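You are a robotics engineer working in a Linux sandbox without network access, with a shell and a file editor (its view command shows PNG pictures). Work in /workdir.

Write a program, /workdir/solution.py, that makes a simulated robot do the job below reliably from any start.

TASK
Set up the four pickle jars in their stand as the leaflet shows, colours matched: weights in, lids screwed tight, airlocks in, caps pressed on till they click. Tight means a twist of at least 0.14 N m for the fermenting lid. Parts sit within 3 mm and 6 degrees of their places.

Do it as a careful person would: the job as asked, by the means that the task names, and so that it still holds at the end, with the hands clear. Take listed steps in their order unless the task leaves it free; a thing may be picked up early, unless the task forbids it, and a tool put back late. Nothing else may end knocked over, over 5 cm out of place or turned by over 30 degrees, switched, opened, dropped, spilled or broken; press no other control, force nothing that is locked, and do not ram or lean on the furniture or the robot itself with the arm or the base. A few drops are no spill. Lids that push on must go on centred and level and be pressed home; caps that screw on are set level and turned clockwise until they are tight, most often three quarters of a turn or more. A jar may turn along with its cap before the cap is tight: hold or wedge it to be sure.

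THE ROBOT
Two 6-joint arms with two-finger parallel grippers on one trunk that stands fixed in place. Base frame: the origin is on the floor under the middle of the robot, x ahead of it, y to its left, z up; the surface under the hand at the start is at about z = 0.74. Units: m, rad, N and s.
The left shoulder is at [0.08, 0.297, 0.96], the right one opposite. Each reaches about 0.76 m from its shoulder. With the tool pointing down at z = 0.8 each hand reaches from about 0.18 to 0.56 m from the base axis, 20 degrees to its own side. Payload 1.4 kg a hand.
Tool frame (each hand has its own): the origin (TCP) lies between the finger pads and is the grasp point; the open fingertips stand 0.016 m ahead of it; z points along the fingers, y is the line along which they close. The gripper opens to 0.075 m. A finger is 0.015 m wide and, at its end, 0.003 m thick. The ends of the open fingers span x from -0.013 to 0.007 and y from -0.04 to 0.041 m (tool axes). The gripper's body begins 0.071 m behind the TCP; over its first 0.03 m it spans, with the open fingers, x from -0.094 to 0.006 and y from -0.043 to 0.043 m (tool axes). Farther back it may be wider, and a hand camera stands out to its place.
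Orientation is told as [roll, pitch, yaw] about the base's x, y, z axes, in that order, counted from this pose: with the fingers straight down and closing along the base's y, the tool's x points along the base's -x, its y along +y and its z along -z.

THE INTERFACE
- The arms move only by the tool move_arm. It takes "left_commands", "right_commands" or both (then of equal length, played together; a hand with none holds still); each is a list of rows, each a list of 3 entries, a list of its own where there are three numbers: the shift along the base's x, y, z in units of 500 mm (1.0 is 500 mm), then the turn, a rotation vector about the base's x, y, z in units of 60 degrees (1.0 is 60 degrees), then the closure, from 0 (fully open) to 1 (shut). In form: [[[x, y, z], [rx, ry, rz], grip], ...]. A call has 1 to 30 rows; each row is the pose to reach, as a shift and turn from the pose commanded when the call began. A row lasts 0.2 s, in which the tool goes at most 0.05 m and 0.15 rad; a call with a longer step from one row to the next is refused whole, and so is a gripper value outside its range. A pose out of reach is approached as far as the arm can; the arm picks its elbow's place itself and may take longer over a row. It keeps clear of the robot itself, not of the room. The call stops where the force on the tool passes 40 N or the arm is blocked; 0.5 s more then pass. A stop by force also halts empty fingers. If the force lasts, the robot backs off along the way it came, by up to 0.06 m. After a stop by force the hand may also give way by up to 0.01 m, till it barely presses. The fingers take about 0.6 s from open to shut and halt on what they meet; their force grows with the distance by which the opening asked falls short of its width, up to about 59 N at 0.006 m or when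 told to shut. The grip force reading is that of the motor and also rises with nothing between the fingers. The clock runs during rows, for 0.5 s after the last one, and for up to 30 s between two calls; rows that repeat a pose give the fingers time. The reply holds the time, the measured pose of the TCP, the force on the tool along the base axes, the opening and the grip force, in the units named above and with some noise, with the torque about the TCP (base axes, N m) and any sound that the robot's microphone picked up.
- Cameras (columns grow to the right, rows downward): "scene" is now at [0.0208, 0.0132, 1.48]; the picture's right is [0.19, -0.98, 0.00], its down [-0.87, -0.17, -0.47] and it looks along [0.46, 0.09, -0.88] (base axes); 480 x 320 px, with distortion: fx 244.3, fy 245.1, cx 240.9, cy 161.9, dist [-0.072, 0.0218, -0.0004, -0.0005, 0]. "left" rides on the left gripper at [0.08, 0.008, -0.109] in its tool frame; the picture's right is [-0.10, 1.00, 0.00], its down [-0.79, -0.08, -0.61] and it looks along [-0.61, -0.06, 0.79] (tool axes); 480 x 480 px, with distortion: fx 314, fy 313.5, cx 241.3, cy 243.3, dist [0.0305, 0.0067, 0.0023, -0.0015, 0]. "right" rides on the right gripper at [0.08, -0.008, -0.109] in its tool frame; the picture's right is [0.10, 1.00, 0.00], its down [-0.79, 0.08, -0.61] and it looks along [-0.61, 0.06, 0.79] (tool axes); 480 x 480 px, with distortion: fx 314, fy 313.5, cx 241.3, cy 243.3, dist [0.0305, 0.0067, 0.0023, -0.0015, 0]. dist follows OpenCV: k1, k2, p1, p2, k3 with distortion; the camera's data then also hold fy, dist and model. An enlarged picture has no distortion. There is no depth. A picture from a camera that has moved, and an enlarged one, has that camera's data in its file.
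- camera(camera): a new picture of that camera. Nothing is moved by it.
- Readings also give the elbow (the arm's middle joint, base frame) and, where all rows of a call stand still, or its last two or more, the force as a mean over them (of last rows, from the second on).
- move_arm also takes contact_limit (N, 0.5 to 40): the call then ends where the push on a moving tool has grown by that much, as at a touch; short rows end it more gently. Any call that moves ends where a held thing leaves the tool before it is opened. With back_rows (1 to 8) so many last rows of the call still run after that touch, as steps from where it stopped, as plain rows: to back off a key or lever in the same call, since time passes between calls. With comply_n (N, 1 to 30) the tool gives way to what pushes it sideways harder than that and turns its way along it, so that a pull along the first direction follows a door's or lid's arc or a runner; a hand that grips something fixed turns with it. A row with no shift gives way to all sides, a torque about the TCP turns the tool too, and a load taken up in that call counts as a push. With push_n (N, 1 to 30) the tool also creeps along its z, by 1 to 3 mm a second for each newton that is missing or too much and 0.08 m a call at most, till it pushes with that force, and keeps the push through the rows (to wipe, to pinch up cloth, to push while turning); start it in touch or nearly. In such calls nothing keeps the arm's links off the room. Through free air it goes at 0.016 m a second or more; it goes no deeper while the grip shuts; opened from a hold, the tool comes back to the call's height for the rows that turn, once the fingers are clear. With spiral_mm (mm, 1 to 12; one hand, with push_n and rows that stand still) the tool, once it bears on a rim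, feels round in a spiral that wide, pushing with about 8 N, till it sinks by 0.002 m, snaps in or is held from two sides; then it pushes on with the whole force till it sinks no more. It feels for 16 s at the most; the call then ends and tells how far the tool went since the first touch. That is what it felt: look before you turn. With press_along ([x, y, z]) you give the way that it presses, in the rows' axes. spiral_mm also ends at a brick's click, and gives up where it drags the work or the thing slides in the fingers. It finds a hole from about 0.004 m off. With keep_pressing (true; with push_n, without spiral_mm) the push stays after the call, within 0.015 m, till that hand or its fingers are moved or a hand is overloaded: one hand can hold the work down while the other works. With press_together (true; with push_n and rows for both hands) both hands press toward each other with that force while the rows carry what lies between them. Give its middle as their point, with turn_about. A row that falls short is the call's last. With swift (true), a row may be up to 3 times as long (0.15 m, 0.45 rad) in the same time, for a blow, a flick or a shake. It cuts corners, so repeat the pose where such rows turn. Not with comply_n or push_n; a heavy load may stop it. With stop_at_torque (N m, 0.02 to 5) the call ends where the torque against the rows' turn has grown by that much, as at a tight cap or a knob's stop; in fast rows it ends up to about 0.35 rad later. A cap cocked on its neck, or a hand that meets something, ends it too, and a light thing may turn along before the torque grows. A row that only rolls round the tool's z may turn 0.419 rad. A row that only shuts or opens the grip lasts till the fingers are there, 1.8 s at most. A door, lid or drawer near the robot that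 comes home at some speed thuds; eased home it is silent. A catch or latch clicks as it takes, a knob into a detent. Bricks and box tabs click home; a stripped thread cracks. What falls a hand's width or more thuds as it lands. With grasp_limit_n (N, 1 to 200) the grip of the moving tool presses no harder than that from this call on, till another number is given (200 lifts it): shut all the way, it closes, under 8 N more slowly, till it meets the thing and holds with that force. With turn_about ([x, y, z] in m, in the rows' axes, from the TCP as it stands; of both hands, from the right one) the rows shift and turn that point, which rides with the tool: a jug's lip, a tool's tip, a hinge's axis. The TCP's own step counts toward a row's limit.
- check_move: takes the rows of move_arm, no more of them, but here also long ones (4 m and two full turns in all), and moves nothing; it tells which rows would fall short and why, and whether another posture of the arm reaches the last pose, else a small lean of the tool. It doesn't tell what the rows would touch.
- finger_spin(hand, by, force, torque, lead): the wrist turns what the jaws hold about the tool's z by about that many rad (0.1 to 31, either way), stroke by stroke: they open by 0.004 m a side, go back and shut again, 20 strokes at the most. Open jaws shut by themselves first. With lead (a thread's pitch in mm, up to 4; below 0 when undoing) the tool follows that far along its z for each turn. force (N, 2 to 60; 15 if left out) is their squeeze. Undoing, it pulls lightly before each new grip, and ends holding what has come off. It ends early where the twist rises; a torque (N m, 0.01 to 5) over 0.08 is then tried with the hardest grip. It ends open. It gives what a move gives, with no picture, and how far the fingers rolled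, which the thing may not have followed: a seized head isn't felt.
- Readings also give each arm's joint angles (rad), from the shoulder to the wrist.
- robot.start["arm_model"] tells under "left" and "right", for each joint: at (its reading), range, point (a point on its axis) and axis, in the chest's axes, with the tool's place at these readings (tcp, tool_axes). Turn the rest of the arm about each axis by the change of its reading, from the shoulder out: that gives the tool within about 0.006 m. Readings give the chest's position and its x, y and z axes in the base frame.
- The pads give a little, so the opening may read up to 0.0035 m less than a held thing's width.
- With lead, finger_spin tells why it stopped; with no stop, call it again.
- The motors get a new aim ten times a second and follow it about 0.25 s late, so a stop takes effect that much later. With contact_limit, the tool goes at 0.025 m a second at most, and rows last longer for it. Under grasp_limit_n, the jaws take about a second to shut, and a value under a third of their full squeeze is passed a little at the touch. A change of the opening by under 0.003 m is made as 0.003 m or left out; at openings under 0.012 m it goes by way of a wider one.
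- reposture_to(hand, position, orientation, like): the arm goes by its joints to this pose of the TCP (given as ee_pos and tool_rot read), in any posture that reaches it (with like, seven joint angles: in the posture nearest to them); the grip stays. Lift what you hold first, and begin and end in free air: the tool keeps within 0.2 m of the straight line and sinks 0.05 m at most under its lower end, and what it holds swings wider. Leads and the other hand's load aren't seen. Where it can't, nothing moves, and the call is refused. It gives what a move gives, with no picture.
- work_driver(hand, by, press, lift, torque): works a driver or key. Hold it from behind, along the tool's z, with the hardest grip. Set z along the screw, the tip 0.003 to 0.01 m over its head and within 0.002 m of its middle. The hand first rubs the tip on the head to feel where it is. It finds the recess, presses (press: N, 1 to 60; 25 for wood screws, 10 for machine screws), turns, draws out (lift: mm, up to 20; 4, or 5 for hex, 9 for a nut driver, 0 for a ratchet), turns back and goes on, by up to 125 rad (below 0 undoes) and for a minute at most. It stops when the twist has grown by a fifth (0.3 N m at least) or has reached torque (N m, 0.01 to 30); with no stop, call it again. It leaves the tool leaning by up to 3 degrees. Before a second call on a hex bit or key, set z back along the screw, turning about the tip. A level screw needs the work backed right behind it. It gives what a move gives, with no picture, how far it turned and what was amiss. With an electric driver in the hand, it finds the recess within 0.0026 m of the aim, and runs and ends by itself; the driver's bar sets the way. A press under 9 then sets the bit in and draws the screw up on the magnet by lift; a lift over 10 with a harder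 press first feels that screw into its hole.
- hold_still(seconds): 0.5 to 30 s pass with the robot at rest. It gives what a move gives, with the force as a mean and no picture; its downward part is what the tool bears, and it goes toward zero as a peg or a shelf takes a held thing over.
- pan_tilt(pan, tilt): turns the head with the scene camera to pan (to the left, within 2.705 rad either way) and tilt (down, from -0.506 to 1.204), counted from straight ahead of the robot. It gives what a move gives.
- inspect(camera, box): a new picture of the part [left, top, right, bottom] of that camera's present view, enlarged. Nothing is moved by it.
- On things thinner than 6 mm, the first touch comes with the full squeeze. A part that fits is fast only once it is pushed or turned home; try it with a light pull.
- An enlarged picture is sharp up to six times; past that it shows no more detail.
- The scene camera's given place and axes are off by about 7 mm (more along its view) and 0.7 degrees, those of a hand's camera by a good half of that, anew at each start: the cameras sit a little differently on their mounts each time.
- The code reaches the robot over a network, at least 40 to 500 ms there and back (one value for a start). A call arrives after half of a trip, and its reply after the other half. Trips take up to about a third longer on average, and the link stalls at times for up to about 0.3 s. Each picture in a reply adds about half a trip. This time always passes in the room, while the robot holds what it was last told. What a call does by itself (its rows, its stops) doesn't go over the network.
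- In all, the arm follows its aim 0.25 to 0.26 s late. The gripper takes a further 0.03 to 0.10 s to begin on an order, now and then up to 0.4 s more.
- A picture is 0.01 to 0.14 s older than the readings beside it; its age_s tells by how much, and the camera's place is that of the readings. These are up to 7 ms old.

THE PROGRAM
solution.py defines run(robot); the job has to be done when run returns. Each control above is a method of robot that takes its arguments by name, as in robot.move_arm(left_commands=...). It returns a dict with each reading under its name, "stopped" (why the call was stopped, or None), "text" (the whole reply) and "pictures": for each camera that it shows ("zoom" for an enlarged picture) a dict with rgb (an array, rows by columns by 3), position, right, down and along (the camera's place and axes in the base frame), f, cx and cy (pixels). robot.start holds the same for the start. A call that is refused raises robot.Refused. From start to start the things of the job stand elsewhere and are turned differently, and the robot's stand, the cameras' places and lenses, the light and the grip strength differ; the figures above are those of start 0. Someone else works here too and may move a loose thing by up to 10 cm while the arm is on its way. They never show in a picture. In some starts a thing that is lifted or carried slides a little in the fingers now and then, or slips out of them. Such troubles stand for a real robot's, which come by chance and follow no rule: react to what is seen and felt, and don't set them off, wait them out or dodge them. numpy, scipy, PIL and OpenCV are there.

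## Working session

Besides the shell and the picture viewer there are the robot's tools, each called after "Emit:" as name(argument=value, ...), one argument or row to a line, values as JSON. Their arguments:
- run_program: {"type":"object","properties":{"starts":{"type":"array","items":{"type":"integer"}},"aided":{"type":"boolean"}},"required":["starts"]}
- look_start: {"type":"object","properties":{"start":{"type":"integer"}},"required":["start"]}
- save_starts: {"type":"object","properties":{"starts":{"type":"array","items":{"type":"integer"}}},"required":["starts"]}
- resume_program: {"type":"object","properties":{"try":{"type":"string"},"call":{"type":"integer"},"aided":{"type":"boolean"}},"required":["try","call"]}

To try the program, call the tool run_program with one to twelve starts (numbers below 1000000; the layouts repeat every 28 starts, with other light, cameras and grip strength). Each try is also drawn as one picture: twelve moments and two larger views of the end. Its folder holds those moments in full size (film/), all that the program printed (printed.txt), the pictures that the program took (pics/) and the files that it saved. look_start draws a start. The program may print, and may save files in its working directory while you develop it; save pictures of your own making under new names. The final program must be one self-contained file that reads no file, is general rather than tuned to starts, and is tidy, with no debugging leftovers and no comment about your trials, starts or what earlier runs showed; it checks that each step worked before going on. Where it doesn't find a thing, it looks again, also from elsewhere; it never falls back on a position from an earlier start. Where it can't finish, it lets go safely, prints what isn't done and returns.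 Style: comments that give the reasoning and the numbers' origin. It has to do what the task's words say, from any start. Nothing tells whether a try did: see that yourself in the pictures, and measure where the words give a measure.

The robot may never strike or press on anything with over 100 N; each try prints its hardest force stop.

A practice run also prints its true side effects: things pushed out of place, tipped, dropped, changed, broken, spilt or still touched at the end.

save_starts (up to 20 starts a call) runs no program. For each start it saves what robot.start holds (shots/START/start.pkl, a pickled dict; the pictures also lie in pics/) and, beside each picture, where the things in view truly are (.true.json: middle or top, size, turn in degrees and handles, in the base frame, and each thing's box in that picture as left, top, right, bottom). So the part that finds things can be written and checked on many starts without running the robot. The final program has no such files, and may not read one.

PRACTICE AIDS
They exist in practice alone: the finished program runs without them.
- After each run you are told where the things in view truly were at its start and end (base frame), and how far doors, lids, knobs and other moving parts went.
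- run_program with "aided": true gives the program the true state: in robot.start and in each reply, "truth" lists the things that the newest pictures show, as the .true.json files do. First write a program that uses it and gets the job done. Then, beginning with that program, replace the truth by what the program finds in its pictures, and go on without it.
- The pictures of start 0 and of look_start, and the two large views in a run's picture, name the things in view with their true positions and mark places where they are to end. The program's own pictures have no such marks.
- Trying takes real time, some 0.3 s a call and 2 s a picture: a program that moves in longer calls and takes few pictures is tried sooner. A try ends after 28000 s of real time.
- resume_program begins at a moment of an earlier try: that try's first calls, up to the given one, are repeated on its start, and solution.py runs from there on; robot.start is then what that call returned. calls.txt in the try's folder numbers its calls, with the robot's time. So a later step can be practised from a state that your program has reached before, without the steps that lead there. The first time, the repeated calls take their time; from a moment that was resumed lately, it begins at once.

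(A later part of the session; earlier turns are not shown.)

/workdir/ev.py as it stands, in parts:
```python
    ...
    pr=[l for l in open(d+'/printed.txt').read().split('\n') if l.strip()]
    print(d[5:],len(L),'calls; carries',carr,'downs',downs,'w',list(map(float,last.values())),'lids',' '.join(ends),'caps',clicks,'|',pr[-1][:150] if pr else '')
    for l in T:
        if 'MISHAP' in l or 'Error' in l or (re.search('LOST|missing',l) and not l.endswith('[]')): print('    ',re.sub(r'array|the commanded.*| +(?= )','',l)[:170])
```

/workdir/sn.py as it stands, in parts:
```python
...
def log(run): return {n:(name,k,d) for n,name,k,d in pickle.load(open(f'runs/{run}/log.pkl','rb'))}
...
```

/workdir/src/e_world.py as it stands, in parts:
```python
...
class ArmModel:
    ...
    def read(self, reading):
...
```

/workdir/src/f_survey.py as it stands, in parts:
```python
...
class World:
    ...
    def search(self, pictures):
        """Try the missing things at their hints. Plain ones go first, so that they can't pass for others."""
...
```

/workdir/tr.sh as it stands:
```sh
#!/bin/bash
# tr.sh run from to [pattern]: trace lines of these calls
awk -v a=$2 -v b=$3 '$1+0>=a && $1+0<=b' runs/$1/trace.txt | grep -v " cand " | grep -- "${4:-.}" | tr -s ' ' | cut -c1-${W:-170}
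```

Emit:
run_program(
  starts=[116,120,121,135,123,126,139,134,114,119,127,132],
  aided=true,
)

```text
start 116: the program ran to its end; ended at 1831 s after 1241 calls; force stops 0; side effects: none; picture: runs/021_start116/film.png
truly, at the start (base frame, m): pickle stand middle [0.488, 0.043, 0.753], turned -100.0 degrees; fermenting cabbage jar middle [0.55, -0.207, 0.787], turned 72.0 degrees; pickling weight middle [0.339, 0.252, 0.751], turned 116.0 degrees; airlock middle [0.535, 0.298, 0.777], turned 137.0 degrees; pickling weight middle [0.402, 0.467, 0.751], turned -176.0 degrees; airlock middle [0.799, 0.426, 0.777], turned -117.0 degrees; fermenting carrot jar middle [0.568, -0.36, 0.787], turned 18.0 degrees; pickling weight middle [0.526, 0.585, 0.751], turned 122.0 degrees; airlock middle [0.631, 0.216, 0.777], turned 120.0 degrees; fermenting beetroot jar middle [0.721, 0.289, 0.787], turned 44.0 degrees; pickling weight middle [0.41, 0.361, 0.751], turned -51.0 degrees; airlock middle [0.365, 0.544, 0.777], turned 149.0 degrees; fermenting lid middle [0.642, -0.046, 0.753], turned 158.0 degrees; airlock cap middle [0.645, -0.237, 0.746], turned 28.0 degrees; fermenting lid middle [0.343, -0.149, 0.753], turned 161.0 degrees; airlock cap middle [0.386, -0.231, 0.746], turned -39.0 degrees
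truly, at the end (base frame, m): pickle stand middle [0.487, 0.043, 0.753], turned -100.0 degrees; fermenting cabbage jar middle [0.516, 0.175, 0.798], turned 34.0 degrees; pickling weight middle [0.514, 0.175, 0.832], turned 25.0 degrees; airlock middle [0.501, 0.087, 0.884], turned 115.0 degrees; fermenting radish jar middle [0.501, 0.087, 0.798], turned -141.0 degrees; pickling weight middle [0.483, -0.001, 0.832], turned 68.0 degrees; airlock middle [0.741, 0.419, 0.755], turned -83.0 degrees; fermenting carrot jar middle [0.484, -0.002, 0.798], turned 37.0 degrees; airlock middle [0.485, -0.002, 0.884], turned 109.0 degrees; fermenting beetroot jar middle [0.467, -0.09, 0.798], turned -18.0 degrees; pickling weight middle [0.501, 0.087, 0.832], turned 136.0 degrees; airlock middle [0.516, 0.175, 0.884], turned 96.0 degrees; fermenting lid middle [0.516, 0.175, 0.846], turned -29.0 degrees; airlock cap middle [-0.079, 0.179, 0.052], turned -2.0 degrees; fermenting lid middle [0.501, 0.087, 0.846], turned -65.0 degrees; airlock cap middle [0.485, -0.002, 0.919], turned -18.0 degrees
the airlock is not where it should be; looking again
the grip on the airlock is 0 mm wide; looking again
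no airlock is found that can be brought to its place; looking again
no airlock is found that can be brought to its place; looking again
no airlock is found that can be brought to its place; looking again
no airlock is found that can be brought to its place; looking again
the cap is not where it should be; looking again
the cap is not where it should be; looking again
the cap is not where it should be; looking again
the cap is not where it should be; looking again
the cap is not where it should be; looking again
the cap is not where it should be; looking again
the cap is not where it should be; looking again
the cap is not where it should be; looking again
the cap is not where it should be; looking again
the cap is not where it should be; looking again
the cap is not where it should be; looking again
the cap is not where it should be; looking again
the cap is not where it should be; looking again
no airlock is found that can be brought to its place; looking again
no airlock is found that can be brought to its place; looking again
no airlock is found that can be brought to its place; looking again
no airlock is found that can be brought to its place; looking again
no airlock is found that can be brought to its place; looking again
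the cap is not where it should be; looking again
the cap is not where it should be; looking again
the cap is not where it should be; looking again
the cap is not where it should be; looking again
the cap is not where it should be; looking again
the cap is not where it should be; looking again
the cap is not where it should be; looking again
the cap is not where it should be; looking again
the cap is not where it should be; looking again
the cap is not where it should be; looking again
the cap is not where it should be; looking again
the cap is not where it should be; looking again
the cap is not where it should be; looking again
Not done: purple airlock, green cap, purple cap

start 120: the program ran to its end; ended at 2092 s after 1235 calls; force stops 0; side effects: none; picture: runs/021_start120/film.png
truly, at the start (base frame, m): pickle stand middle [0.519, 0.04, 0.753], turned -90.0 degrees; fermenting cabbage jar middle [0.362, 0.023, 0.787], turned -178.0 degrees; pickling weight middle [0.331, 0.498, 0.751], turned -177.0 degrees; airlock middle [0.616, 0.504, 0.777], turned 95.0 degrees; fermenting radish jar middle [0.424, 0.355, 0.787], turned 6.0 degrees; pickling weight middle [0.762, 0.344, 0.751], turned 134.0 degrees; airlock middle [0.643, 0.21, 0.777], turned -100.0 degrees; fermenting carrot jar middle [0.628, 0.003, 0.787], turned -122.0 degrees; pickling weight middle [0.433, 0.469, 0.751], turned 173.0 degrees; airlock middle [0.392, 0.264, 0.777], turned 87.0 degrees; fermenting beetroot jar middle [0.341, 0.369, 0.787], turned -9.0 degrees; pickling weight middle [0.306, 0.287, 0.751], turned -57.0 degrees; airlock middle [0.556, 0.363, 0.777], turned -89.0 degrees; fermenting lid middle [0.653, 0.113, 0.753], turned 29.0 degrees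; airlock cap middle [0.406, -0.34, 0.746], turned 63.0 degrees; fermenting lid middle [0.321, -0.112, 0.753], turned -116.0 degrees
truly, at the end (base frame, m): pickle stand middle [0.519, 0.04, 0.753], turned -90.0 degrees; fermenting cabbage jar middle [0.524, 0.175, 0.798], turned -179.0 degrees; pickling weight middle [0.523, 0.176, 0.832], turned 98.0 degrees; airlock middle [0.525, -0.004, 0.884], turned 41.0 degrees; fermenting radish jar middle [0.526, 0.086, 0.798], turned -135.0 degrees; pickling weight middle [0.524, -0.004, 0.832], turned 21.0 degrees; airlock middle [0.524, -0.095, 0.884], turned -119.0 degrees; fermenting carrot jar middle [0.525, -0.004, 0.798], turned -135.0 degrees; pickling weight middle [0.525, 0.088, 0.832], turned 46.0 degrees; airlock middle [0.524, 0.176, 0.884], turned 77.0 degrees; fermenting beetroot jar middle [0.524, -0.095, 0.798], turned -156.0 degrees; pickling weight middle [0.524, -0.097, 0.832], turned -163.0 degrees; airlock middle [0.526, 0.086, 0.884], turned -121.0 degrees; fermenting lid middle [0.524, 0.175, 0.846], turned -116.0 degrees; airlock cap middle [0.524, -0.095, 0.919], turned 92.0 degrees; fermenting lid middle [0.526, 0.086, 0.846], turned 82.0 degrees
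the cap is not where it should be; looking again
the cap is not where it should be; looking again
the cap is not where it should be; looking again
the cap is not where it should be; looking again
the cap is not where it should be; looking again
the cap is not where it should be; looking again
the cap is not where it should be; looking again
the cap is not where it should be; looking again
the cap is not where it should be; looking again
the cap is not where it should be; looking again
the cap is not where it should be; looking again
the cap is not where it should be; looking again
the cap is not where it should be; looking again
the cap is not where it should be; looking again
the cap is not where it should be; looking again
the cap is not where it should be; looking again
the cap is not where it should be; looking again
the cap is not where it should be; looking again
the cap is not where it should be; looking again
the cap is not where it should be; looking again
the cap is not where it should be; looking again
the cap is not where it should be; looking again
the cap is not where it should be; looking again
the cap is not where it should be; looking again
the cap is not where it should be; looking again
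the cap is not where it should be; looking again
Not done: green cap

start 121: the program ran to its end; ended at 1600 s after 1045 calls; force stops 0; side effects: none; picture: runs/021_start121/film.png
truly, at the start (base frame, m): pickle stand middle [0.542, -0.094, 0.753], turned 89.0 degrees; fermenting cabbage jar middle [0.561, -0.398, 0.787], turned 147.0 degrees; pickling weight middle [0.419, 0.422, 0.751], turned -83.0 degrees; airlock middle [0.719, 0.19, 0.777], turned 156.0 degrees; fermenting radish jar middle [0.256, -0.031, 0.787], turned -107.0 degrees; pickling weight middle [0.338, 0.255, 0.751], turned -90.0 degrees; airlock middle [0.426, 0.226, 0.777], turned 114.0 degrees; pickling weight middle [0.258, 0.125, 0.751], turned -111.0 degrees; fermenting beetroot jar middle [0.259, 0.236, 0.787], turned 175.0 degrees; pickling weight middle [0.353, 0.344, 0.751], turned -100.0 degrees; airlock middle [0.314, 0.043, 0.777], turned -7.0 degrees; fermenting lid middle [0.415, -0.032, 0.753], turned -145.0 degrees; airlock cap middle [0.35, -0.139, 0.746], turned -137.0 degrees; fermenting lid middle [0.384, -0.527, 0.753], turned -57.0 degrees; airlock cap middle [0.354, -0.421, 0.746], turned -30.0 degrees; fermenting lid middle [0.441, 0.111, 0.753], turned 2.0 degrees
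truly, at the end (base frame, m): pickle stand middle [0.542, -0.094, 0.753], turned 88.0 degrees; fermenting cabbage jar middle [0.533, -0.229, 0.798], turned 143.0 degrees; airlock middle [0.535, -0.139, 0.884], turned 126.0 degrees; fermenting radish jar middle [0.536, -0.139, 0.798], turned 80.0 degrees; pickling weight middle [0.536, -0.047, 0.832], turned -166.0 degrees; airlock middle [0.541, 0.042, 0.884], turned 113.0 degrees; fermenting carrot jar middle [0.537, -0.048, 0.798], turned -158.0 degrees; pickling weight middle [0.531, -0.229, 0.832], turned 112.0 degrees; airlock middle [0.537, -0.048, 0.884], turned -3.0 degrees; fermenting beetroot jar middle [0.54, 0.042, 0.798], turned 32.0 degrees; airlock middle [0.532, -0.229, 0.884], turned -52.0 degrees; fermenting lid middle [0.533, -0.229, 0.846], turned 45.0 degrees; airlock cap middle [0.537, -0.048, 0.919], turned -139.0 degrees; fermenting lid middle [0.536, -0.139, 0.846], turned 155.0 degrees; airlock cap middle [0.535, -0.139, 0.919], turned 6.0 degrees; fermenting lid middle [0.537, -0.048, 0.846], turned -164.0 degrees
the purple jar is not where it should be; looking again
the weight is not where it should be; looking again
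the left arm was stopped: stopped in row 7 (left hand): the arm was blocked; the commanded pose is now the measured one; looking again
All four jars are set up.

start 135: the program ran to its end; ended at 1702 s after 1141 calls; force stops 0; side effects: none; picture: runs/021_start135/film.png
truly, at the start (base frame, m): pickle stand middle [0.52, -0.01, 0.753], turned -90.0 degrees; fermenting cabbage jar middle [0.635, 0.004, 0.787], turned 66.0 degrees; pickling weight middle [0.306, 0.049, 0.751], turned -61.0 degrees; airlock middle [0.58, 0.218, 0.755], turned -51.0 degrees; fermenting radish jar middle [0.418, 0.301, 0.787], turned 161.0 degrees; pickling weight middle [0.717, 0.382, 0.751], turned -42.0 degrees; airlock middle [0.44, 0.38, 0.777], turned -49.0 degrees; pickling weight middle [0.54, 0.462, 0.751], turned -78.0 degrees; airlock middle [0.64, 0.145, 0.777], turned 148.0 degrees; fermenting beetroot jar middle [0.513, 0.27, 0.787], turned -55.0 degrees; pickling weight middle [0.416, 0.149, 0.751], turned 125.0 degrees; airlock middle [0.341, 0.193, 0.777], turned -167.0 degrees; fermenting lid middle [0.403, 0.045, 0.753], turned -135.0 degrees; airlock cap middle [0.624, -0.21, 0.746], turned -27.0 degrees; fermenting lid middle [0.384, -0.194, 0.753], turned 145.0 degrees; airlock cap middle [0.566, -0.376, 0.746], turned -68.0 degrees
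truly, at the end (base frame, m): pickle stand middle [0.519, -0.01, 0.753], turned -90.0 degrees; fermenting cabbage jar middle [0.525, 0.126, 0.798], turned 47.0 degrees; pickling weight middle [0.522, -0.144, 0.832], turned -123.0 degrees; airlock middle [0.525, -0.054, 0.884], turned -40.0 degrees; fermenting radish jar middle [0.525, 0.036, 0.798], turned 81.0 degrees; airlock middle [0.525, 0.126, 0.884], turned -79.0 degrees; fermenting carrot jar middle [0.525, -0.055, 0.798], turned 74.0 degrees; airlock middle [0.525, 0.036, 0.884], turned 133.0 degrees; fermenting beetroot jar middle [0.523, -0.144, 0.798], turned -135.0 degrees; pickling weight middle [0.523, 0.036, 0.832], turned 85.0 degrees; airlock middle [0.524, -0.144, 0.884], turned 151.0 degrees; fermenting lid middle [0.525, 0.126, 0.846], turned 94.0 degrees; airlock cap middle [0.525, -0.054, 0.919], turned -6.0 degrees; fermenting lid middle [0.525, 0.036, 0.846], turned 54.0 degrees; airlock cap middle [0.525, 0.126, 0.919], turned -17.0 degrees; fermenting lid middle [0.525, -0.055, 0.846], turned -32.0 degrees
the left arm was stopped: stopped in row 6 (left hand): the held thing left the tool; the commanded pose is now the measured one; looking again
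the airlock is not where it should be; looking again
the airlock is not where it should be; looking again
the airlock is not where it should be; looking again
All four jars are set up.

start 123: the program ran to its end; ended at 625 s after 369 calls; force stops 57, the hardest at 68 N; side effects: none; picture: runs/021_start123/film.png
truly, at the start (base frame, m): pickle stand middle [0.516, -0.031, 0.753], turned -88.0 degrees; fermenting cabbage jar middle [0.635, -0.068, 0.787], turned 38.0 degrees; pickling weight middle [0.356, -0.031, 0.751], turned -141.0 degrees; airlock middle [0.706, 0.454, 0.777], turned -86.0 degrees; fermenting radish jar middle [0.342, 0.45, 0.787], turned 56.0 degrees; pickling weight middle [0.512, 0.398, 0.751], turned 105.0 degrees; airlock middle [0.583, 0.483, 0.777], turned 5.0 degrees; fermenting carrot jar middle [0.336, -0.24, 0.787], turned -118.0 degrees; pickling weight middle [0.334, 0.301, 0.751], turned 57.0 degrees; airlock middle [0.426, 0.396, 0.777], turned -120.0 degrees; fermenting beetroot jar middle [0.63, 0.152, 0.787], turned -142.0 degrees; pickling weight middle [0.76, 0.354, 0.751], turned 57.0 degrees; airlock middle [0.403, 0.039, 0.777], turned -16.0 degrees; fermenting lid middle [0.366, 0.118, 0.753], turned -146.0 degrees; airlock cap middle [0.485, -0.341, 0.746], turned 145.0 degrees; fermenting lid middle [0.582, -0.425, 0.753], turned -126.0 degrees
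truly, at the end (base frame, m): pickle stand middle [0.528, -0.036, 0.753], turned -91.0 degrees; fermenting cabbage jar middle [0.536, 0.099, 0.798], turned 63.0 degrees; pickling weight middle [0.529, -0.171, 0.832], turned -170.0 degrees; airlock middle [0.706, 0.454, 0.777], turned -86.0 degrees; fermenting radish jar middle [0.534, 0.008, 0.798], turned -11.0 degrees; pickling weight middle [0.534, 0.099, 0.832], turned 68.0 degrees; airlock middle [0.583, 0.483, 0.777], turned 5.0 degrees; fermenting carrot jar middle [0.533, -0.081, 0.798], turned -78.0 degrees; pickling weight middle [0.533, 0.008, 0.832], turned -20.0 degrees; airlock middle [0.426, 0.396, 0.777], turned -120.0 degrees; fermenting beetroot jar middle [0.53, -0.171, 0.798], turned 168.0 degrees; pickling weight middle [0.76, 0.354, 0.751], turned 57.0 degrees; airlock middle [0.403, 0.039, 0.777], turned -16.0 degrees; fermenting lid middle [0.366, 0.118, 0.753], turned -146.0 degrees; airlock cap middle [0.485, -0.341, 0.746], turned 145.0 degrees; fermenting lid middle [0.582, -0.425, 0.753], turned -126.0 degrees
1 (left hand): the force on the tool passed its limit at 40 N (the readings are from after the stop); the commanded pose is now the measured one; looking again
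the left arm was stopped: stopped in row 8 (left hand): the force on the tool passed its limit at 40 N (the readings are from after the stop); the commanded pose is now the measured one; looking again
the left arm was stopped: stopped in row 8 (left hand): the force on the tool passed its limit at 40 N (the readings are from after the stop); the commanded pose is now the measured one; looking again
the left arm was stopped: stopped in row 7 (left hand): the force on the tool passed its limit at 40 N (the readings are from after the stop); the commanded pose is now the measured one; looking again
the left arm was stopped: stopped in row 6 (left hand): the force on the tool passed its limit at 44 N (the readings are from after the stop); the commanded pose is now the measured one; looking again
the left arm was stopped: stopped in row 7 (left hand): the force on the tool passed its limit at 43 N (the readings are from after the stop); the commanded pose is now the measured one; looking again
the left arm was stopped: stopped in row 10 (left hand): the force on the tool passed its limit at 40 N (the readings are from after the stop); the commanded pose is now the measured one; looking again
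the left arm was stopped: stopped in row 9 (left hand): the force on the tool passed its limit at 40 N (the readings are from after the stop); the commanded pose is now the measured one; looking again
the left arm was stopped: stopped in row 8 (left hand): the force on the tool passed its limit at 40 N (the readings are from after the stop); the commanded pose is now the measured one; looking again
the left arm was stopped: stopped in row 6 (left hand): the force on the tool passed its limit at 40 N (the readings are from after the stop); the commanded pose is now the measured one
the left arm was stopped: stopped in row 10 (left hand): the force on the tool passed its limit at 40 N (the readings are from after the stop); the commanded pose is now the measured one
the left arm was stopped: stopped in row 8 (left hand): the force on the tool passed its limit at 42 N (the readings are from after the stop); the commanded pose is now the measured one
Not done: yellow weight, green lid, red lid, yellow lid, purple lid, green airlock, red airlock, yellow airlock, purple airlock, green cap, red cap, yellow cap, purple cap

start 126: the program ran to its end; ended at 1508 s after 1006 calls; force stops 0; side effects: none; picture: runs/021_start126/film.png
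truly, at the start (base frame, m): pickle stand middle [0.519, -0.06, 0.753], turned -90.0 degrees; fermenting cabbage jar middle [0.352, -0.465, 0.787], turned -170.0 degrees; pickling weight middle [0.465, 0.177, 0.751], turned -9.0 degrees; airlock middle [0.783, 0.304, 0.777], turned 4.0 degrees; fermenting radish jar middle [0.534, 0.344, 0.787], turned 175.0 degrees; pickling weight middle [0.657, 0.081, 0.751], turned 75.0 degrees; airlock middle [0.674, 0.226, 0.777], turned 128.0 degrees; fermenting carrot jar middle [0.654, -0.344, 0.787], turned -90.0 degrees; pickling weight middle [0.423, 0.358, 0.751], turned 163.0 degrees; airlock middle [0.425, 0.287, 0.777], turned -126.0 degrees; fermenting beetroot jar middle [0.415, 0.449, 0.787], turned 135.0 degrees; pickling weight middle [0.349, 0.167, 0.751], turned -23.0 degrees; airlock middle [0.531, 0.179, 0.777], turned -91.0 degrees; fermenting lid middle [0.402, -0.257, 0.753], turned 81.0 degrees; airlock cap middle [0.651, -0.128, 0.746], turned -123.0 degrees; fermenting lid middle [0.351, -0.092, 0.753], turned -16.0 degrees
truly, at the end (base frame, m): pickle stand middle [0.516, -0.059, 0.753], turned -90.0 degrees; fermenting cabbage jar middle [0.522, 0.076, 0.798], turned -120.0 degrees; pickling weight middle [0.521, -0.013, 0.832], turned -49.0 degrees; airlock middle [0.523, -0.194, 0.884], turned -57.0 degrees; fermenting radish jar middle [0.522, -0.013, 0.798], turned 112.0 degrees; pickling weight middle [0.522, -0.195, 0.832], turned 60.0 degrees; airlock middle [0.522, -0.104, 0.884], turned 94.0 degrees; fermenting carrot jar middle [0.522, -0.104, 0.798], turned -62.0 degrees; pickling weight middle [0.522, -0.104, 0.832], turned 100.0 degrees; airlock middle [0.522, 0.076, 0.884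], turned -148.0 degrees; fermenting beetroot jar middle [0.523, -0.194, 0.798], turned 64.0 degrees; pickling weight middle [0.521, 0.075, 0.832], turned -68.0 degrees; airlock middle [0.522, -0.013, 0.884], turned -110.0 degrees; fermenting lid middle [0.522, 0.076, 0.846], turned -20.0 degrees; airlock cap middle [0.523, -0.194, 0.919], turned -97.0 degrees; fermenting lid middle [0.522, -0.013, 0.846], turned -119.0 degrees
the green jar is not where it should be; looking again
the left arm was stopped: stopped in row 3 (left hand): the arm was blocked; the commanded pose is now the measured one; looking again
All four jars are set up.

start 139: the program ran to its end; ended at 2421 s after 1336 calls; force stops 0; side effects: none; picture: runs/021_start139/film.png
truly, at the start (base frame, m): pickle stand middle [0.519, -0.126, 0.753], turned -90.0 degrees; fermenting cabbage jar middle [0.48, -0.6, 0.787], turned -100.0 degrees; pickling weight middle [0.293, 0.125, 0.751], turned 42.0 degrees; airlock middle [0.545, 0.261, 0.777], turned -17.0 degrees; fermenting radish jar middle [0.535, 0.325, 0.787], turned -88.0 degrees; pickling weight middle [0.691, 0.248, 0.751], turned 120.0 degrees; airlock middle [0.782, 0.215, 0.777], turned 139.0 degrees; fermenting carrot jar middle [0.355, -0.522, 0.787], turned 159.0 degrees; pickling weight middle [0.508, 0.418, 0.751], turned 86.0 degrees; airlock middle [0.436, 0.259, 0.777], turned -136.0 degrees; fermenting beetroot jar middle [0.459, 0.189, 0.787], turned 80.0 degrees; pickling weight middle [0.344, 0.298, 0.751], turned 122.0 degrees; airlock middle [0.682, 0.074, 0.777], turned 120.0 degrees; fermenting lid middle [0.334, 0.013, 0.753], turned -180.0 degrees; fermenting lid middle [0.538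, -0.391, 0.753], turned 144.0 degrees; airlock cap middle [0.643, -0.197, 0.746], turned -79.0 degrees
truly, at the end (base frame, m): pickle stand middle [0.52, -0.127, 0.753], turned -90.0 degrees; fermenting cabbage jar middle [0.525, 0.008, 0.798], turned -98.0 degrees; pickling weight middle [0.525, -0.262, 0.832], turned -82.0 degrees; airlock middle [0.526, -0.262, 0.884], turned -63.0 degrees; fermenting radish jar middle [0.525, -0.081, 0.798], turned -146.0 degrees; pickling weight middle [0.525, -0.171, 0.832], turned 47.0 degrees; airlock middle [0.525, 0.008, 0.884], turned 113.0 degrees; fermenting carrot jar middle [0.526, -0.171, 0.798], turned 151.0 degrees; pickling weight middle [0.524, 0.006, 0.832], turned -28.0 degrees; airlock middle [0.525, -0.081, 0.884], turned -169.0 degrees; fermenting beetroot jar middle [0.526, -0.262, 0.798], turned -35.0 degrees; pickling weight middle [0.524, -0.08, 0.832], turned 22.0 degrees; airlock middle [0.526, -0.171, 0.884], turned 80.0 degrees; fermenting lid middle [0.525, 0.008, 0.846], turned 24.0 degrees; airlock cap middle [0.525, 0.008, 0.919], turned -134.0 degrees; fermenting lid middle [0.525, -0.081, 0.846], turned 75.0 degrees
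the weight is not where it should be; looking again
the weight is not where it should be; looking again
the weight is not where it should be; looking again
the weight is not where it should be; looking again
the weight is not where it should be; looking again
the weight is not where it should be; looking again
the weight is not where it should be; looking again
the weight is not where it should be; looking again
the weight is not where it should be; looking again
the weight is not where it should be; looking again
the weight is not where it should be; looking again
the weight is not where it should be; looking again
the weight is not where it should be; looking again
the left arm was stopped: stopped in row 3 (left hand): the arm was blocked; the commanded pose is now the measured one; looking again
the left arm was stopped: stopped in row 3 (left hand): the arm was blocked; the commanded pose is now the measured one; looking again
All four jars are set up.

start 134: the program ran to its end; ended at 1518 s after 919 calls; force stops 0; side effects: none; picture: runs/021_start134/film.png
truly, at the start (base frame, m): pickle stand middle [0.461, 0.036, 0.753], turned -88.0 degrees; fermenting cabbage jar middle [0.468, -0.418, 0.787], turned 85.0 degrees; pickling weight middle [0.749, 0.335, 0.751], turned -122.0 degrees; airlock middle [0.652, 0.549, 0.777], turned 144.0 degrees; fermenting radish jar middle [0.4, 0.522, 0.787], turned -116.0 degrees; pickling weight middle [0.339, 0.378, 0.751], turned -103.0 degrees; airlock middle [0.505, 0.373, 0.777], turned 30.0 degrees; fermenting carrot jar middle [0.395, -0.279, 0.787], turned -8.0 degrees; pickling weight middle [0.461, 0.286, 0.751], turned -57.0 degrees; airlock middle [0.712, 0.399, 0.777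], turned -74.0 degrees; fermenting beetroot jar middle [0.336, 0.045, 0.787], turned 159.0 degrees; pickling weight middle [0.319, 0.168, 0.751], turned 90.0 degrees; airlock middle [0.582, 0.226, 0.777], turned 152.0 degrees; fermenting lid middle [0.585, 0.123, 0.753], turned -155.0 degrees; airlock cap middle [0.34, -0.197, 0.746], turned -5.0 degrees; fermenting lid middle [0.357, -0.406, 0.753], turned -99.0 degrees
truly, at the end (base frame, m): pickle stand middle [0.461, 0.036, 0.753], turned -88.0 degrees; fermenting cabbage jar middle [0.46, 0.171, 0.798], turned 131.0 degrees; pickling weight middle [0.469, -0.099, 0.832], turned 84.0 degrees; airlock middle [0.468, -0.009, 0.884], turned 84.0 degrees; fermenting radish jar middle [0.464, 0.082, 0.798], turned 113.0 degrees; pickling weight middle [0.463, 0.084, 0.832], turned 138.0 degrees; airlock middle [0.46, 0.171, 0.884], turned 3.0 degrees; fermenting carrot jar middle [0.468, -0.009, 0.798], turned 15.0 degrees; airlock middle [0.471, -0.1, 0.884], turned -125.0 degrees; fermenting beetroot jar middle [0.471, -0.099, 0.798], turned 41.0 degrees; pickling weight middle [0.468, -0.007, 0.832], turned 41.0 degrees; airlock middle [0.464, 0.082, 0.884], turned 131.0 degrees; fermenting lid middle [0.46, 0.171, 0.846], turned 96.0 degrees; airlock cap middle [0.471, -0.1, 0.919], turned -6.0 degrees; fermenting lid middle [0.464, 0.082, 0.846], turned -179.0 degrees; airlock cap middle [0.468, -0.009, 0.919], turned -175.0 degrees
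the weight is not where it should be; looking again
All four jars are set up.

start 114: the program ran to its end; ended at 2897 s after 1464 calls; force stops 0; side effects: none; picture: runs/021_start114/film.png
truly, at the start (base frame, m): pickle stand middle [0.532, -0.05, 0.753], turned -92.0 degrees; fermenting cabbage jar middle [0.565, -0.407, 0.787], turned 103.0 degrees; pickling weight middle [0.285, 0.071, 0.751], turned -174.0 degrees; airlock middle [0.507, 0.23, 0.777], turned -55.0 degrees; fermenting radish jar middle [0.658, 0.415, 0.787], turned -156.0 degrees; pickling weight middle [0.267, 0.175, 0.751], turned 0.0 degrees; airlock middle [0.398, 0.266, 0.777], turned -9.0 degrees; fermenting carrot jar middle [0.307, -0.507, 0.787], turned -52.0 degrees; pickling weight middle [0.391, 0.332, 0.751], turned -133.0 degrees; airlock middle [0.636, 0.004, 0.777], turned -14.0 degrees; fermenting beetroot jar middle [0.499, 0.415, 0.787], turned -1.0 degrees; pickling weight middle [0.409, 0.046, 0.751], turned -158.0 degrees; airlock middle [0.725, 0.331, 0.777], turned -50.0 degrees; fermenting lid middle [0.36, -0.119, 0.753], turned 69.0 degrees; fermenting lid middle [0.244, -0.308, 0.753], turned 77.0 degrees; airlock cap middle [0.429, -0.438, 0.746], turned -169.0 degrees
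truly, at the end (base frame, m): 
the yellow jar is not where it should be; looking again
the cap does not go in; looking again
the cap does not go in; looking again
the cap does not go in; looking again
the cap is not where it should be; looking again
the cap is not where it should be; looking again
the cap is not where it should be; looking again
the cap is not where it should be; looking again
the cap is not where it should be; looking again
the cap is not where it should be; looking again
the cap is not where it should be; looking again
the cap is not where it should be; looking again
the cap is not where it should be; looking again
the cap is not where it should be; looking again
the cap is not where it should be; looking again
the cap is not where it should be; looking again
the cap is not where it should be; looking again
the cap is not where it should be; looking again
the cap is not where it should be; looking again
the cap is not where it should be; looking again
the cap is not where it should be; looking again
the cap is not where it should be; looking again
the cap is not where it should be; looking again
the cap is not where it should be; looking again
the cap is not where it should be; looking again
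the cap is not where it should be; looking again
the cap is not where it should be; looking again
Not done: red cap

start 119: the program ran to its end; ended at 1403 s after 985 calls; force stops 0; side effects: none; picture: runs/021_start119/film.png
truly, at the start (base frame, m): pickle stand middle [0.422, 0.032, 0.753], turned -93.0 degrees; fermenting cabbage jar middle [0.551, -0.389, 0.787], turned 136.0 degrees; pickling weight middle [0.194, 0.19, 0.751], turned 172.0 degrees; airlock middle [0.313, 0.476, 0.777], turned -9.0 degrees; fermenting radish jar middle [0.634, 0.382, 0.787], turned 73.0 degrees; pickling weight middle [0.24, 0.422, 0.751], turned -1.0 degrees; airlock middle [0.443, 0.582, 0.777], turned -101.0 degrees; fermenting carrot jar middle [0.266, -0.355, 0.787], turned 129.0 degrees; pickling weight middle [0.436, 0.403, 0.751], turned -163.0 degrees; airlock middle [0.345, 0.385, 0.777], turned -46.0 degrees; fermenting beetroot jar middle [0.541, 0.083, 0.787], turned 84.0 degrees; pickling weight middle [0.228, 0.354, 0.751], turned -6.0 degrees; airlock middle [0.589, 0.152, 0.777], turned -121.0 degrees; fermenting lid middle [0.275, 0.178, 0.753], turned -9.0 degrees; airlock cap middle [0.522, -0.086, 0.746], turned 8.0 degrees; fermenting lid middle [0.285, -0.157, 0.753], turned 105.0 degrees
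truly, at the end (base frame, m): pickle stand middle [0.422, 0.032, 0.753], turned -93.0 degrees; fermenting cabbage jar middle [0.434, 0.167, 0.798], turned -176.0 degrees; pickling weight middle [0.194, 0.19, 0.751], turned 172.0 degrees; airlock middle [0.429, 0.077, 0.884], turned -85.0 degrees; fermenting radish jar middle [0.43, 0.077, 0.798], turned -23.0 degrees; airlock middle [0.421, -0.104, 0.884], turned -179.0 degrees; fermenting carrot jar middle [0.425, -0.014, 0.798], turned -178.0 degrees; pickling weight middle [0.42, -0.105, 0.832], turned 102.0 degrees; airlock middle [0.434, 0.168, 0.884], turned -85.0 degrees; fermenting beetroot jar middle [0.421, -0.104, 0.798], turned 13.0 degrees; pickling weight middle [0.435, 0.168, 0.832], turned -120.0 degrees; airlock middle [0.589, 0.152, 0.777], turned -121.0 degrees; fermenting lid middle [0.434, 0.167, 0.846], turned -83.0 degrees; airlock cap middle [0.522, -0.086, 0.746], turned 8.0 degrees; fermenting lid middle [0.43, 0.077, 0.846], turned -8.0 degrees; airlock cap middle [0.421, -0.104, 0.919], turned 118.0 degrees
the weight is not where it should be; looking again
the right arm was stopped: stopped in row 5 (right hand): the held thing left the tool; the commanded pose is now the measured one; looking again
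no weight is found that can be brought to its place; looking again
no weight is found that can be brought to its place; looking again
no weight is found that can be brought to its place; looking again
no weight is found that can be brought to its place; looking again
no weight is found that can be brought to its place; looking again
the cap has not clicked; looking again
the cap has not clicked; looking again
no weight is found that can be brought to its place; looking again
no weight is found that can be brought to its place; looking again
no weight is found that can be brought to its place; looking again
no weight is found that can be brought to its place; looking again
no weight is found that can be brought to its place; looking again
Not done: yellow weight, yellow lid, yellow airlock, yellow cap

start 127: the program ran to its end; ended at 1450 s after 950 calls; force stops 0; side effects: none; picture: runs/021_start127/film.png
truly, at the start (base frame, m): pickle stand middle [0.47, 0.005, 0.753], turned -88.0 degrees; fermenting cabbage jar middle [0.444, -0.453, 0.787], turned 51.0 degrees; pickling weight middle [0.283, 0.284, 0.751], turned 131.0 degrees; airlock middle [0.501, 0.408, 0.777], turned 110.0 degrees; fermenting radish jar middle [0.736, 0.46, 0.787], turned -102.0 degrees; pickling weight middle [0.703, 0.2, 0.751], turned 42.0 degrees; airlock middle [0.516, 0.242, 0.777], turned 172.0 degrees; fermenting carrot jar middle [0.399, -0.238, 0.787], turned 27.0 degrees; pickling weight middle [0.277, 0.077, 0.751], turned -69.0 degrees; airlock middle [0.448, 0.379, 0.777], turned -77.0 degrees; fermenting beetroot jar middle [0.287, -0.024, 0.787], turned 63.0 degrees; pickling weight middle [0.342, 0.405, 0.751], turned -58.0 degrees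; airlock middle [0.367, 0.268, 0.777], turned 102.0 degrees; fermenting lid middle [0.588, 0.085, 0.753], turned -14.0 degrees; airlock cap middle [0.274, -0.147, 0.746], turned 19.0 degrees; fermenting lid middle [0.369, -0.34, 0.753], turned -155.0 degrees
truly, at the end (base frame, m): pickle stand middle [0.469, 0.005, 0.753], turned -89.0 degrees; fermenting cabbage jar middle [0.472, 0.14, 0.798], turned -9.0 degrees; pickling weight middle [0.473, 0.051, 0.832], turned -61.0 degrees; airlock middle [0.474, 0.049, 0.884], turned 67.0 degrees; fermenting radish jar middle [0.473, 0.049, 0.798], turned 125.0 degrees; pickling weight middle [0.475, -0.042, 0.832], turned 7.0 degrees; airlock middle [0.478, -0.13, 0.884], turned 148.0 degrees; fermenting carrot jar middle [0.477, -0.041, 0.798], turned 28.0 degrees; pickling weight middle [0.476, -0.131, 0.832], turned -134.0 degrees; airlock middle [0.477, -0.041, 0.884], turned -127.0 degrees; fermenting beetroot jar middle [0.478, -0.13, 0.798], turned 5.0 degrees; pickling weight middle [0.472, 0.14, 0.832], turned 137.0 degrees; airlock middle [0.472, 0.141, 0.884], turned 87.0 degrees; fermenting lid middle [0.472, 0.14, 0.846], turned 164.0 degrees; airlock cap middle [0.472, 0.141, 0.919], turned 69.0 degrees; fermenting lid middle [0.473, 0.049, 0.846], turned 41.0 degrees
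the airlock is not where it was; looking again
the cap is not where it should be; looking again
All four jars are set up.

start 132: the program ran to its end; ended at 2571 s after 1336 calls; force stops 0; side effects: none; picture: runs/021_start132/film.png
truly, at the start (base frame, m): pickle stand middle [0.57, -0.01, 0.753], turned -90.0 degrees; fermenting cabbage jar middle [0.693, -0.243, 0.787], turned 137.0 degrees; pickling weight middle [0.442, 0.043, 0.751], turned 143.0 degrees; airlock middle [0.42, 0.39, 0.777], turned -148.0 degrees; fermenting radish jar middle [0.494, 0.433, 0.787], turned -26.0 degrees; pickling weight middle [0.411, 0.478, 0.751], turned 128.0 degrees; fermenting carrot jar middle [0.584, -0.393, 0.787], turned 159.0 degrees; pickling weight middle [0.676, 0.484, 0.751], turned -168.0 degrees; airlock middle [0.719, 0.207, 0.777], turned 3.0 degrees; fermenting beetroot jar middle [0.441, 0.309, 0.787], turned -73.0 degrees; pickling weight middle [0.383, 0.168, 0.751], turned 76.0 degrees; airlock middle [0.538, 0.234, 0.777], turned -95.0 degrees; fermenting lid middle [0.688, -0.049, 0.753], turned -40.0 degrees; airlock cap middle [0.46, -0.191, 0.746], turned 70.0 degrees; fermenting lid middle [0.502, -0.288, 0.753], turned -169.0 degrees; airlock cap middle [0.426, -0.422, 0.746], turned 144.0 degrees
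truly, at the end (base frame, m): pickle stand middle [0.569, -0.01, 0.753], turned -90.0 degrees; fermenting cabbage jar middle [0.576, 0.125, 0.798], turned 99.0 degrees; pickling weight middle [0.576, 0.127, 0.832], turned 130.0 degrees; airlock middle [0.576, 0.125, 0.884], turned 177.0 degrees; fermenting radish jar middle [0.576, 0.035, 0.798], turned -156.0 degrees; pickling weight middle [0.574, 0.036, 0.832], turned 17.0 degrees; airlock middle [0.574, -0.055, 0.884], turned 157.0 degrees; fermenting carrot jar middle [0.574, -0.055, 0.798], turned 118.0 degrees; pickling weight middle [0.575, -0.054, 0.832], turned 50.0 degrees; airlock middle [0.574, -0.145, 0.884], turned -46.0 degrees; fermenting beetroot jar middle [0.574, -0.145, 0.798], turned -131.0 degrees; pickling weight middle [0.573, -0.144, 0.832], turned -7.0 degrees; airlock middle [0.576, 0.035, 0.884], turned -116.0 degrees; fermenting lid middle [0.576, 0.125, 0.846], turned -117.0 degrees; airlock cap middle [0.574, -0.055, 0.919], turned 87.0 degrees; fermenting lid middle [0.576, 0.035, 0.846], turned 64.0 degrees
the green lid is not where it should be; looking again
the purple jar is not where it should be; looking again
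the purple jar does not go in; looking again
the airlock is not where it was; looking again
the left arm was stopped: stopped in row 3 (left hand): the arm was blocked; the commanded pose is now the measured one; looking again
the right arm was stopped: stopped in row 5 (right hand): the arm was blocked (hand on something outside); the commanded pose is now the measured one; looking again
the left arm was stopped: stopped in row 6 (left hand): the arm was blocked (hand on something outside); the commanded pose is now the measured one; looking again
the left arm was stopped: stopped in row 5 (left hand): the arm was blocked (hand on something outside); the commanded pose is now the measured one; looking again
the right arm was stopped: stopped in row 5 (right hand): the arm was blocked (hand on something outside); the commanded pose is now the measured one; looking again
the left arm was stopped: stopped in row 5 (left hand): the arm was blocked (hand on something outside); the commanded pose is now the measured one; looking again
the left arm was stopped: stopped in row 5 (left hand): the arm was blocked (hand on something outside); the commanded pose is now the measured one; looking again
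the right arm was stopped: stopped in row 5 (right hand): the arm was blocked (hand on something outside); the commanded pose is now the measured one; looking again
the left arm was stopped: stopped in row 5 (left hand): the arm was blocked (hand on something outside); the commanded pose is now the measured one; looking again
All four jars are set up.
```

```bash
cd /workdir; cp -r src src_021; python3 - <<'E'
s=open('ev.py').read()
s=s[:s.index("    for l in T:\n        if 'MISHAP'")]+'''    seen={}
    for l in T:
        if 'MISHAP' in l or 'Error' in l or (re.search('LOST|missing',l) and not l.endswith('[]') and '-v' in sys.argv):
            n,_,m=l.partition(' '); m=re.sub(r'array|; the commanded.*| +(?= )|MISHAP |the |stopped: stopped in row \\d+ \\(\\w+ hand\\)|\\(the readings.*| at \\d+ N','',m)[:110]
            seen.setdefault(m,[]).append(n)
    for m,ns in seen.items(): print('    ',m,','.join(ns[:4]),f'x{len(ns)}' if len(ns)>4 else '')
'''
s=s.replace("pr[-1][:150]","pr[-1][:60]")
open('ev.py','w').write(s)
E
python3 ev.py 021
```

```text
021_start114 1465 calls; carries 25 downs 36 w [2.2, 2.0, 1.0, 1.4] lids 565/28/0.33 520/24/0.25 520/22/0.33 505/22/0.3 caps ['10', '18', '18'] | Not done: red cap
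     yellow jar is not where it should be 60 
     cap does not go in 1009,1079,1137 
     cap is not where it should be 1174,1186,1199,1212 x23
021_start116 1242 calls; carries 21 downs 22 w [2.0, 0.0, 1.4, 1.0] lids 530/25/0.37 500/22/0.31 605/22/0.27 555/24/0.29 caps ['14', '14'] | Not done: purple airlock, green cap, purple cap
     airlock is not where it should be 691 
     grip on airlock is 0 mm wide 716 
     no airlock is found that can be brought to its place 725,731,737,743 x9
     cap is not where it should be 913,953,964,974 x26
021_start119 986 calls; carries 19 downs 17 w [1.4, 1.4, 2.0] lids 490/22/0.27 490/22/0.28 490/22/0.29 caps ['22', '22'] | Not done: yellow weight, yellow lid, yellow airlock, yellow 
     weight is not where it should be 43 
     right arm was : held thing left tool 145 
     no weight is found that can be brought to its place 349,356,362,368 x10
     cap has not clicked 896,923 
021_start120 1236 calls; carries 22 downs 22 w [1.4, 2.2, 2.0, 1.0] lids 490/22/0.25 560/25/0.33 535/22/0.33 530/25/0.34 caps ['18', '14', '14'] | Not done: green cap
     cap is not where it should be 971,982,992,1002 x26
021_start121 1046 calls; carries 22 downs 24 w [2.0, 2.2, 1.4, 1.4] lids 595/26/0.27 530/25/0.28 535/22/0.26 510/24/0.29 caps ['18', '14', '18', '22'] | All four jars are set up.
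     purple jar is not where it should be 97 
     weight is not where it should be 245 
     left arm was : arm was blocked 563 
021_start123 370 calls; carries 9 downs 12 w [1.0, 2.0, 1.0] lids  caps [] | Not done: yellow weight, green lid, red lid, yellow lid, pur
     green jar does not go in 187 
     weight is not where it should be 312 
     left arm was : force on tool passed its limit  313,314,315,316 x51
021_start126 1007 calls; carries 23 downs 24 w [1.4, 1.0, 0.0, 1.4] lids 490/22/0.25 490/22/0.27 490/22/0.3 520/22/0.29 caps ['14', '18', '14', '22'] | All four jars are set up.
     green jar is not where it should be 117 
     left arm was : arm was blocked 797 
021_start127 951 calls; carries 21 downs 22 w [0.0, 2.2, 2.0, 2.2] lids 490/22/0.26 580/22/0.3 495/22/0.33 595/26/0.35 caps ['18', '18', '14', '14'] | All four jars are set up.
     airlock is not where it was 541 
     cap is not where it should be 787 
021_start132 1337 calls; carries 27 downs 25 w [2.0, 1.4, 2.2, 1.4] lids 500/22/0.35 500/24/0.3 565/22/0.31 560/22/0.38 caps ['14', '18'] | All four jars are set up.
     green lid is not where it should be 44 
     purple jar is not where it should be 209 
     purple jar does not go in 289 
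     airlock is not where it was 909 
     left arm was : arm was blocked 977 
     right arm was : arm was blocked (hand on something outside) 1121,1225,1301 
     left arm was : arm was blocked (hand on something outside) 1182,1203,1251,1274 x5
021_start134 920 calls; carries 21 downs 21 w [1.4, 2.2, 2.0, 2.0] lids 495/22/0.25 555/24/0.33 530/25/0.31 490/22/0.32 caps ['14', '10', '14', '14'] | All four jars are set up.
     weight is not where it should be 154 
021_start135 1142 calls; carries 26 downs 25 w [1.0, 1.4, 2.0, 1.4] lids 490/22/0.28 490/22/0.34 490/22/0.27 530/25/0.41 caps ['14', '18', '22', '18'] | All four jars are set up.
     left arm was : held thing left tool 102 
     airlock is not where it should be 790,803,851 
021_start139 1337 calls; carries 34 downs 25 w [1.0, 2.2, 1.4, 1.0] lids 530/25/0.26 490/22/0.32 540/27/0.42 530/25/0.34 caps ['22', '14', '18', '14'] | All four jars are set up.
     weight is not where it should be 280,300,320,340 x13
     left arm was : arm was blocked 833,908 
```

```bash
cd /workdir; W=190 ./tr.sh 021_start123 293 316 "PLAN\|drive\|weight \|MISHAP\|STOP\|settled" | grep -v " left \(stand\|red\|green\|yellow\|purple\)" | cut -c1-175 | head -36; python3 - <<'E'
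from sn import *
L=log('021_start123')
for n in range(303,317):
    d=L[n][2]
    if 'left_ee_pos' in d: print(n,L[n][0],d['left_joint angles'],d['left_ee_pos'],d['left_ft_force'])
E
```

```text
293 left weight 103 0.61 0.45 [-1.5 0.9 0.6 -1. 0.5 0. ]
293 left weight 110 0.7 0.62 [ 0.5 -0.1 -0.4 0. -0.4 -0. ]
294 scene weight 92 0.58 0.51 [-0.8 0.2 0.6 -1. 0.7 -0. ]
294 scene weight 49 0.31 0.62 [ 0.3 -0. 0.1 -0.6 0.4 -0. ]
294 TRUTH stand [-25.5 4.6 1.2] z 0.753 tilt 0/0.3; red jar [-23.4 4.6 1.2] z 0.798 tilt 0/0.1; weight [-23.2 4.3 -0.5] z 0.867 tilt 1/0.5
295 drive left 1 short [ 2. 7. -7. 15. 2. -1.] xyz [-2.3 0.6 -2.8] F [ 1.3 -0.7 1.8] [0.01 0.05 0.03] w 0.0129 
296 drive left 1 short [ 1. -4. -4. -4. 0. -3.] xyz [ 1.6 -1.2 3.6] F [ 4.4 -2.5 1. ] [-0.02 0.07 0. ] w 0.0129 
297 drive left 1 short [-0. -4. 1. -6. -0. 1.] xyz [ 1.4 -0.8 2.6] F [-0.7 -0.1 -1.6] [-0.01 -0.02 -0.02] w 0.0129 
298 drive left 1 short [ 2. 0. -9. 11. 4. 0.] xyz [-0.5 0.1 2. ] F [-1.7 1.2 -0.8] [-0.02 -0.04 -0.03] w 0.0129 
298 settled [-0.5 0.2 1.3 1. -0.2 -0.6]
298 TRUTH weight [-21.8 5.6 -1.1] z 0.861 tilt 0/1.1
299 drive left 9 short [ 1. -2. -5. 4. 3. 1.] xyz [ 0.7 -0.4 2.6] F [ 0.2 -1. 1.9] [-0.04 0.08 0. ] w 0.0129 
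299 REP down weight [-0.9 0.4 -0.3]
299 REP sunk weight [-0.9 0.4 -0.3]
300 drive left 1 short [ 2. 1. -6. 4. 3. 2.] xyz [ 0.1 -1. 1.2] F [ 0.3 1.1 -1.7] [-0.02 -0.04 0.03] w 0.0129 
301 drive left 1 short [ 1. -4. 2. -1. -2. 1.] xyz [-0.2 -0.7 1.5] F [ 0.9 -0.1 -1.6] [-0.03 -0.04 -0.03] w 0.0129 
302 drive left 1 short [ 0. -2. 1. -1. -1. 2.] xyz [-0.2 -0.4 0.6] F [-1.2 0.9 -0.2] [ 0. -0.03 -0.01] w 0.0129 
303 drive left 1 short [ 0. -0. -1. 2. -2. -0.] xyz [-0.5 -0.3 0.3] F [ 2.3 -2.3 -1.4] [-0.01 -0.02 -0.01] w 0.0129 
304 drive left 1 short [ 0. -1. 2. -1. -0. -1.] xyz [-0.3 0.1 -0.3] F [-2.7 2.1 -0.6] [-0.02 -0.04 -0.01] w 0.0129 
304 settled [-0.3 -0. -0.7 0.9 -0. -2.1]
305 drive left 1 short [ 0. -0. -1. 1. 0. 0.] xyz [0. 0. 0.3] F [-0.2 0. -1. ] [-0.02 0. 0.03] w 0.0129 
307 drive left 5 short [ 0. 9. -15. 10. -0. -0.] xyz [ 0.3 -0.5 -0.7] F [ 1.2 0.1 -0.8] [-0.05 -0.01 -0.03] w 0.0218 
308 left weight 164 1.0 0.52 [ 0.3 0.3 1.6 -0.9 -0.9 0. ]
308 left weight 108 0.72 0.62 [ 0.3 0.2 -0.4 -0. -0.3 -0. ]
309 scene weight 151 0.96 0.49 [ 0.3 -0.5 0. -0.6 -0.4 -0. ]
309 scene weight 50 0.31 0.58 [0.1 0.1 0.1 0.2 0.1 0. ]
309 TRUTH weight [-23.1 3.7 0.4] z 0.832 tilt 0/0.4
309 REP seated weight [-0.6 -0.9 0.1] 0.5
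309 PLAN weight [0.7379 0.3573 0.74 ] yellow left 50 True 4.84 True
310 drive left 25 short [ -0. 18. -15. 21. -1. 2.] xyz [-3.2 -0.7 -9.2] F [-7.1 -0.9 1.4] [ 0.01 -0.04 0.01] w 0.0319 
311 left weight 168 1.0 0.01 [ 0. 0. 0. 0. -0. 0.]
312 scene weight 115 1.0 0.37 [ 0.4 -0.1 0. -0.1 -0.2 0. ]
312 scene weight 139 1.0 0.67 [ 0.3 0.3 0.2 -0.1 -0.3 -0. ]
312 TRUTH weight [-22.1 3.3 0.5] z 0.751 tilt 0/0.1
312 MISHAP the weight is not where it should be
313 STOP stopped in row 6 (left hand): the force on the tool passed its limit at 40 N (the readings are from after the stop); the commanded pose is now the measured one 0.0319
303 move_arm [0.555, 0.922, 0.0, 0.995, 0.726, 1.552, 0.073] [0.5305, 0.0009, 0.8605] [2.3, -2.3, -1.4]
304 move_arm [0.555, 0.923, 0.0, 0.995, 0.726, 1.555, 0.087] [0.5306, 0.0004, 0.8608] [-2.7, 2.1, -0.6]
305 move_arm [0.555, 0.923, 0.0, 0.995, 0.724, 1.555, 0.086] [0.5306, 0.0004, 0.8605] [-0.2, 0.0, -1.0]
306 move_arm [0.555, 0.923, 0.0, 0.995, 0.724, 1.555, 0.086] [0.5306, 0.0004, 0.8605] [-0.3, -0.1, -0.2]
307 move_arm [0.553, 0.902, 0.0, 0.897, 0.84, 1.555, 0.086] [0.5301, 0.0016, 0.8946] [1.2, 0.1, -0.8]
310 move_arm [-0.133, 1.358, 0.0, 0.435, 0.401, 1.339, -0.152] [0.7556, 0.3607, 0.8463] [-7.1, -0.9, 1.4]
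313 move_arm [-0.131, 1.41, 0.0, 0.469, 0.517, 1.339, -0.154] [0.7197, 0.3546, 0.7806] [5.6, 0.6, -1.8]
314 move_arm [-0.131, 1.384, 0.0, 0.497, 0.637, 1.34, -0.154] [0.6929, 0.3513, 0.7735] [2.5, 0.1, -0.9]
315 move_arm [-0.133, 1.365, 0.0, 0.489, 0.766, 1.335, -0.148] [0.6699, 0.3481, 0.7761] [5.8, 1.0, -0.8]
316 move_arm [-0.133, 1.365, 0.0, 0.473, 0.855, 1.323, -0.141] [0.6536, 0.3441, 0.7749] [0.0, -0.5, -1.8]
```

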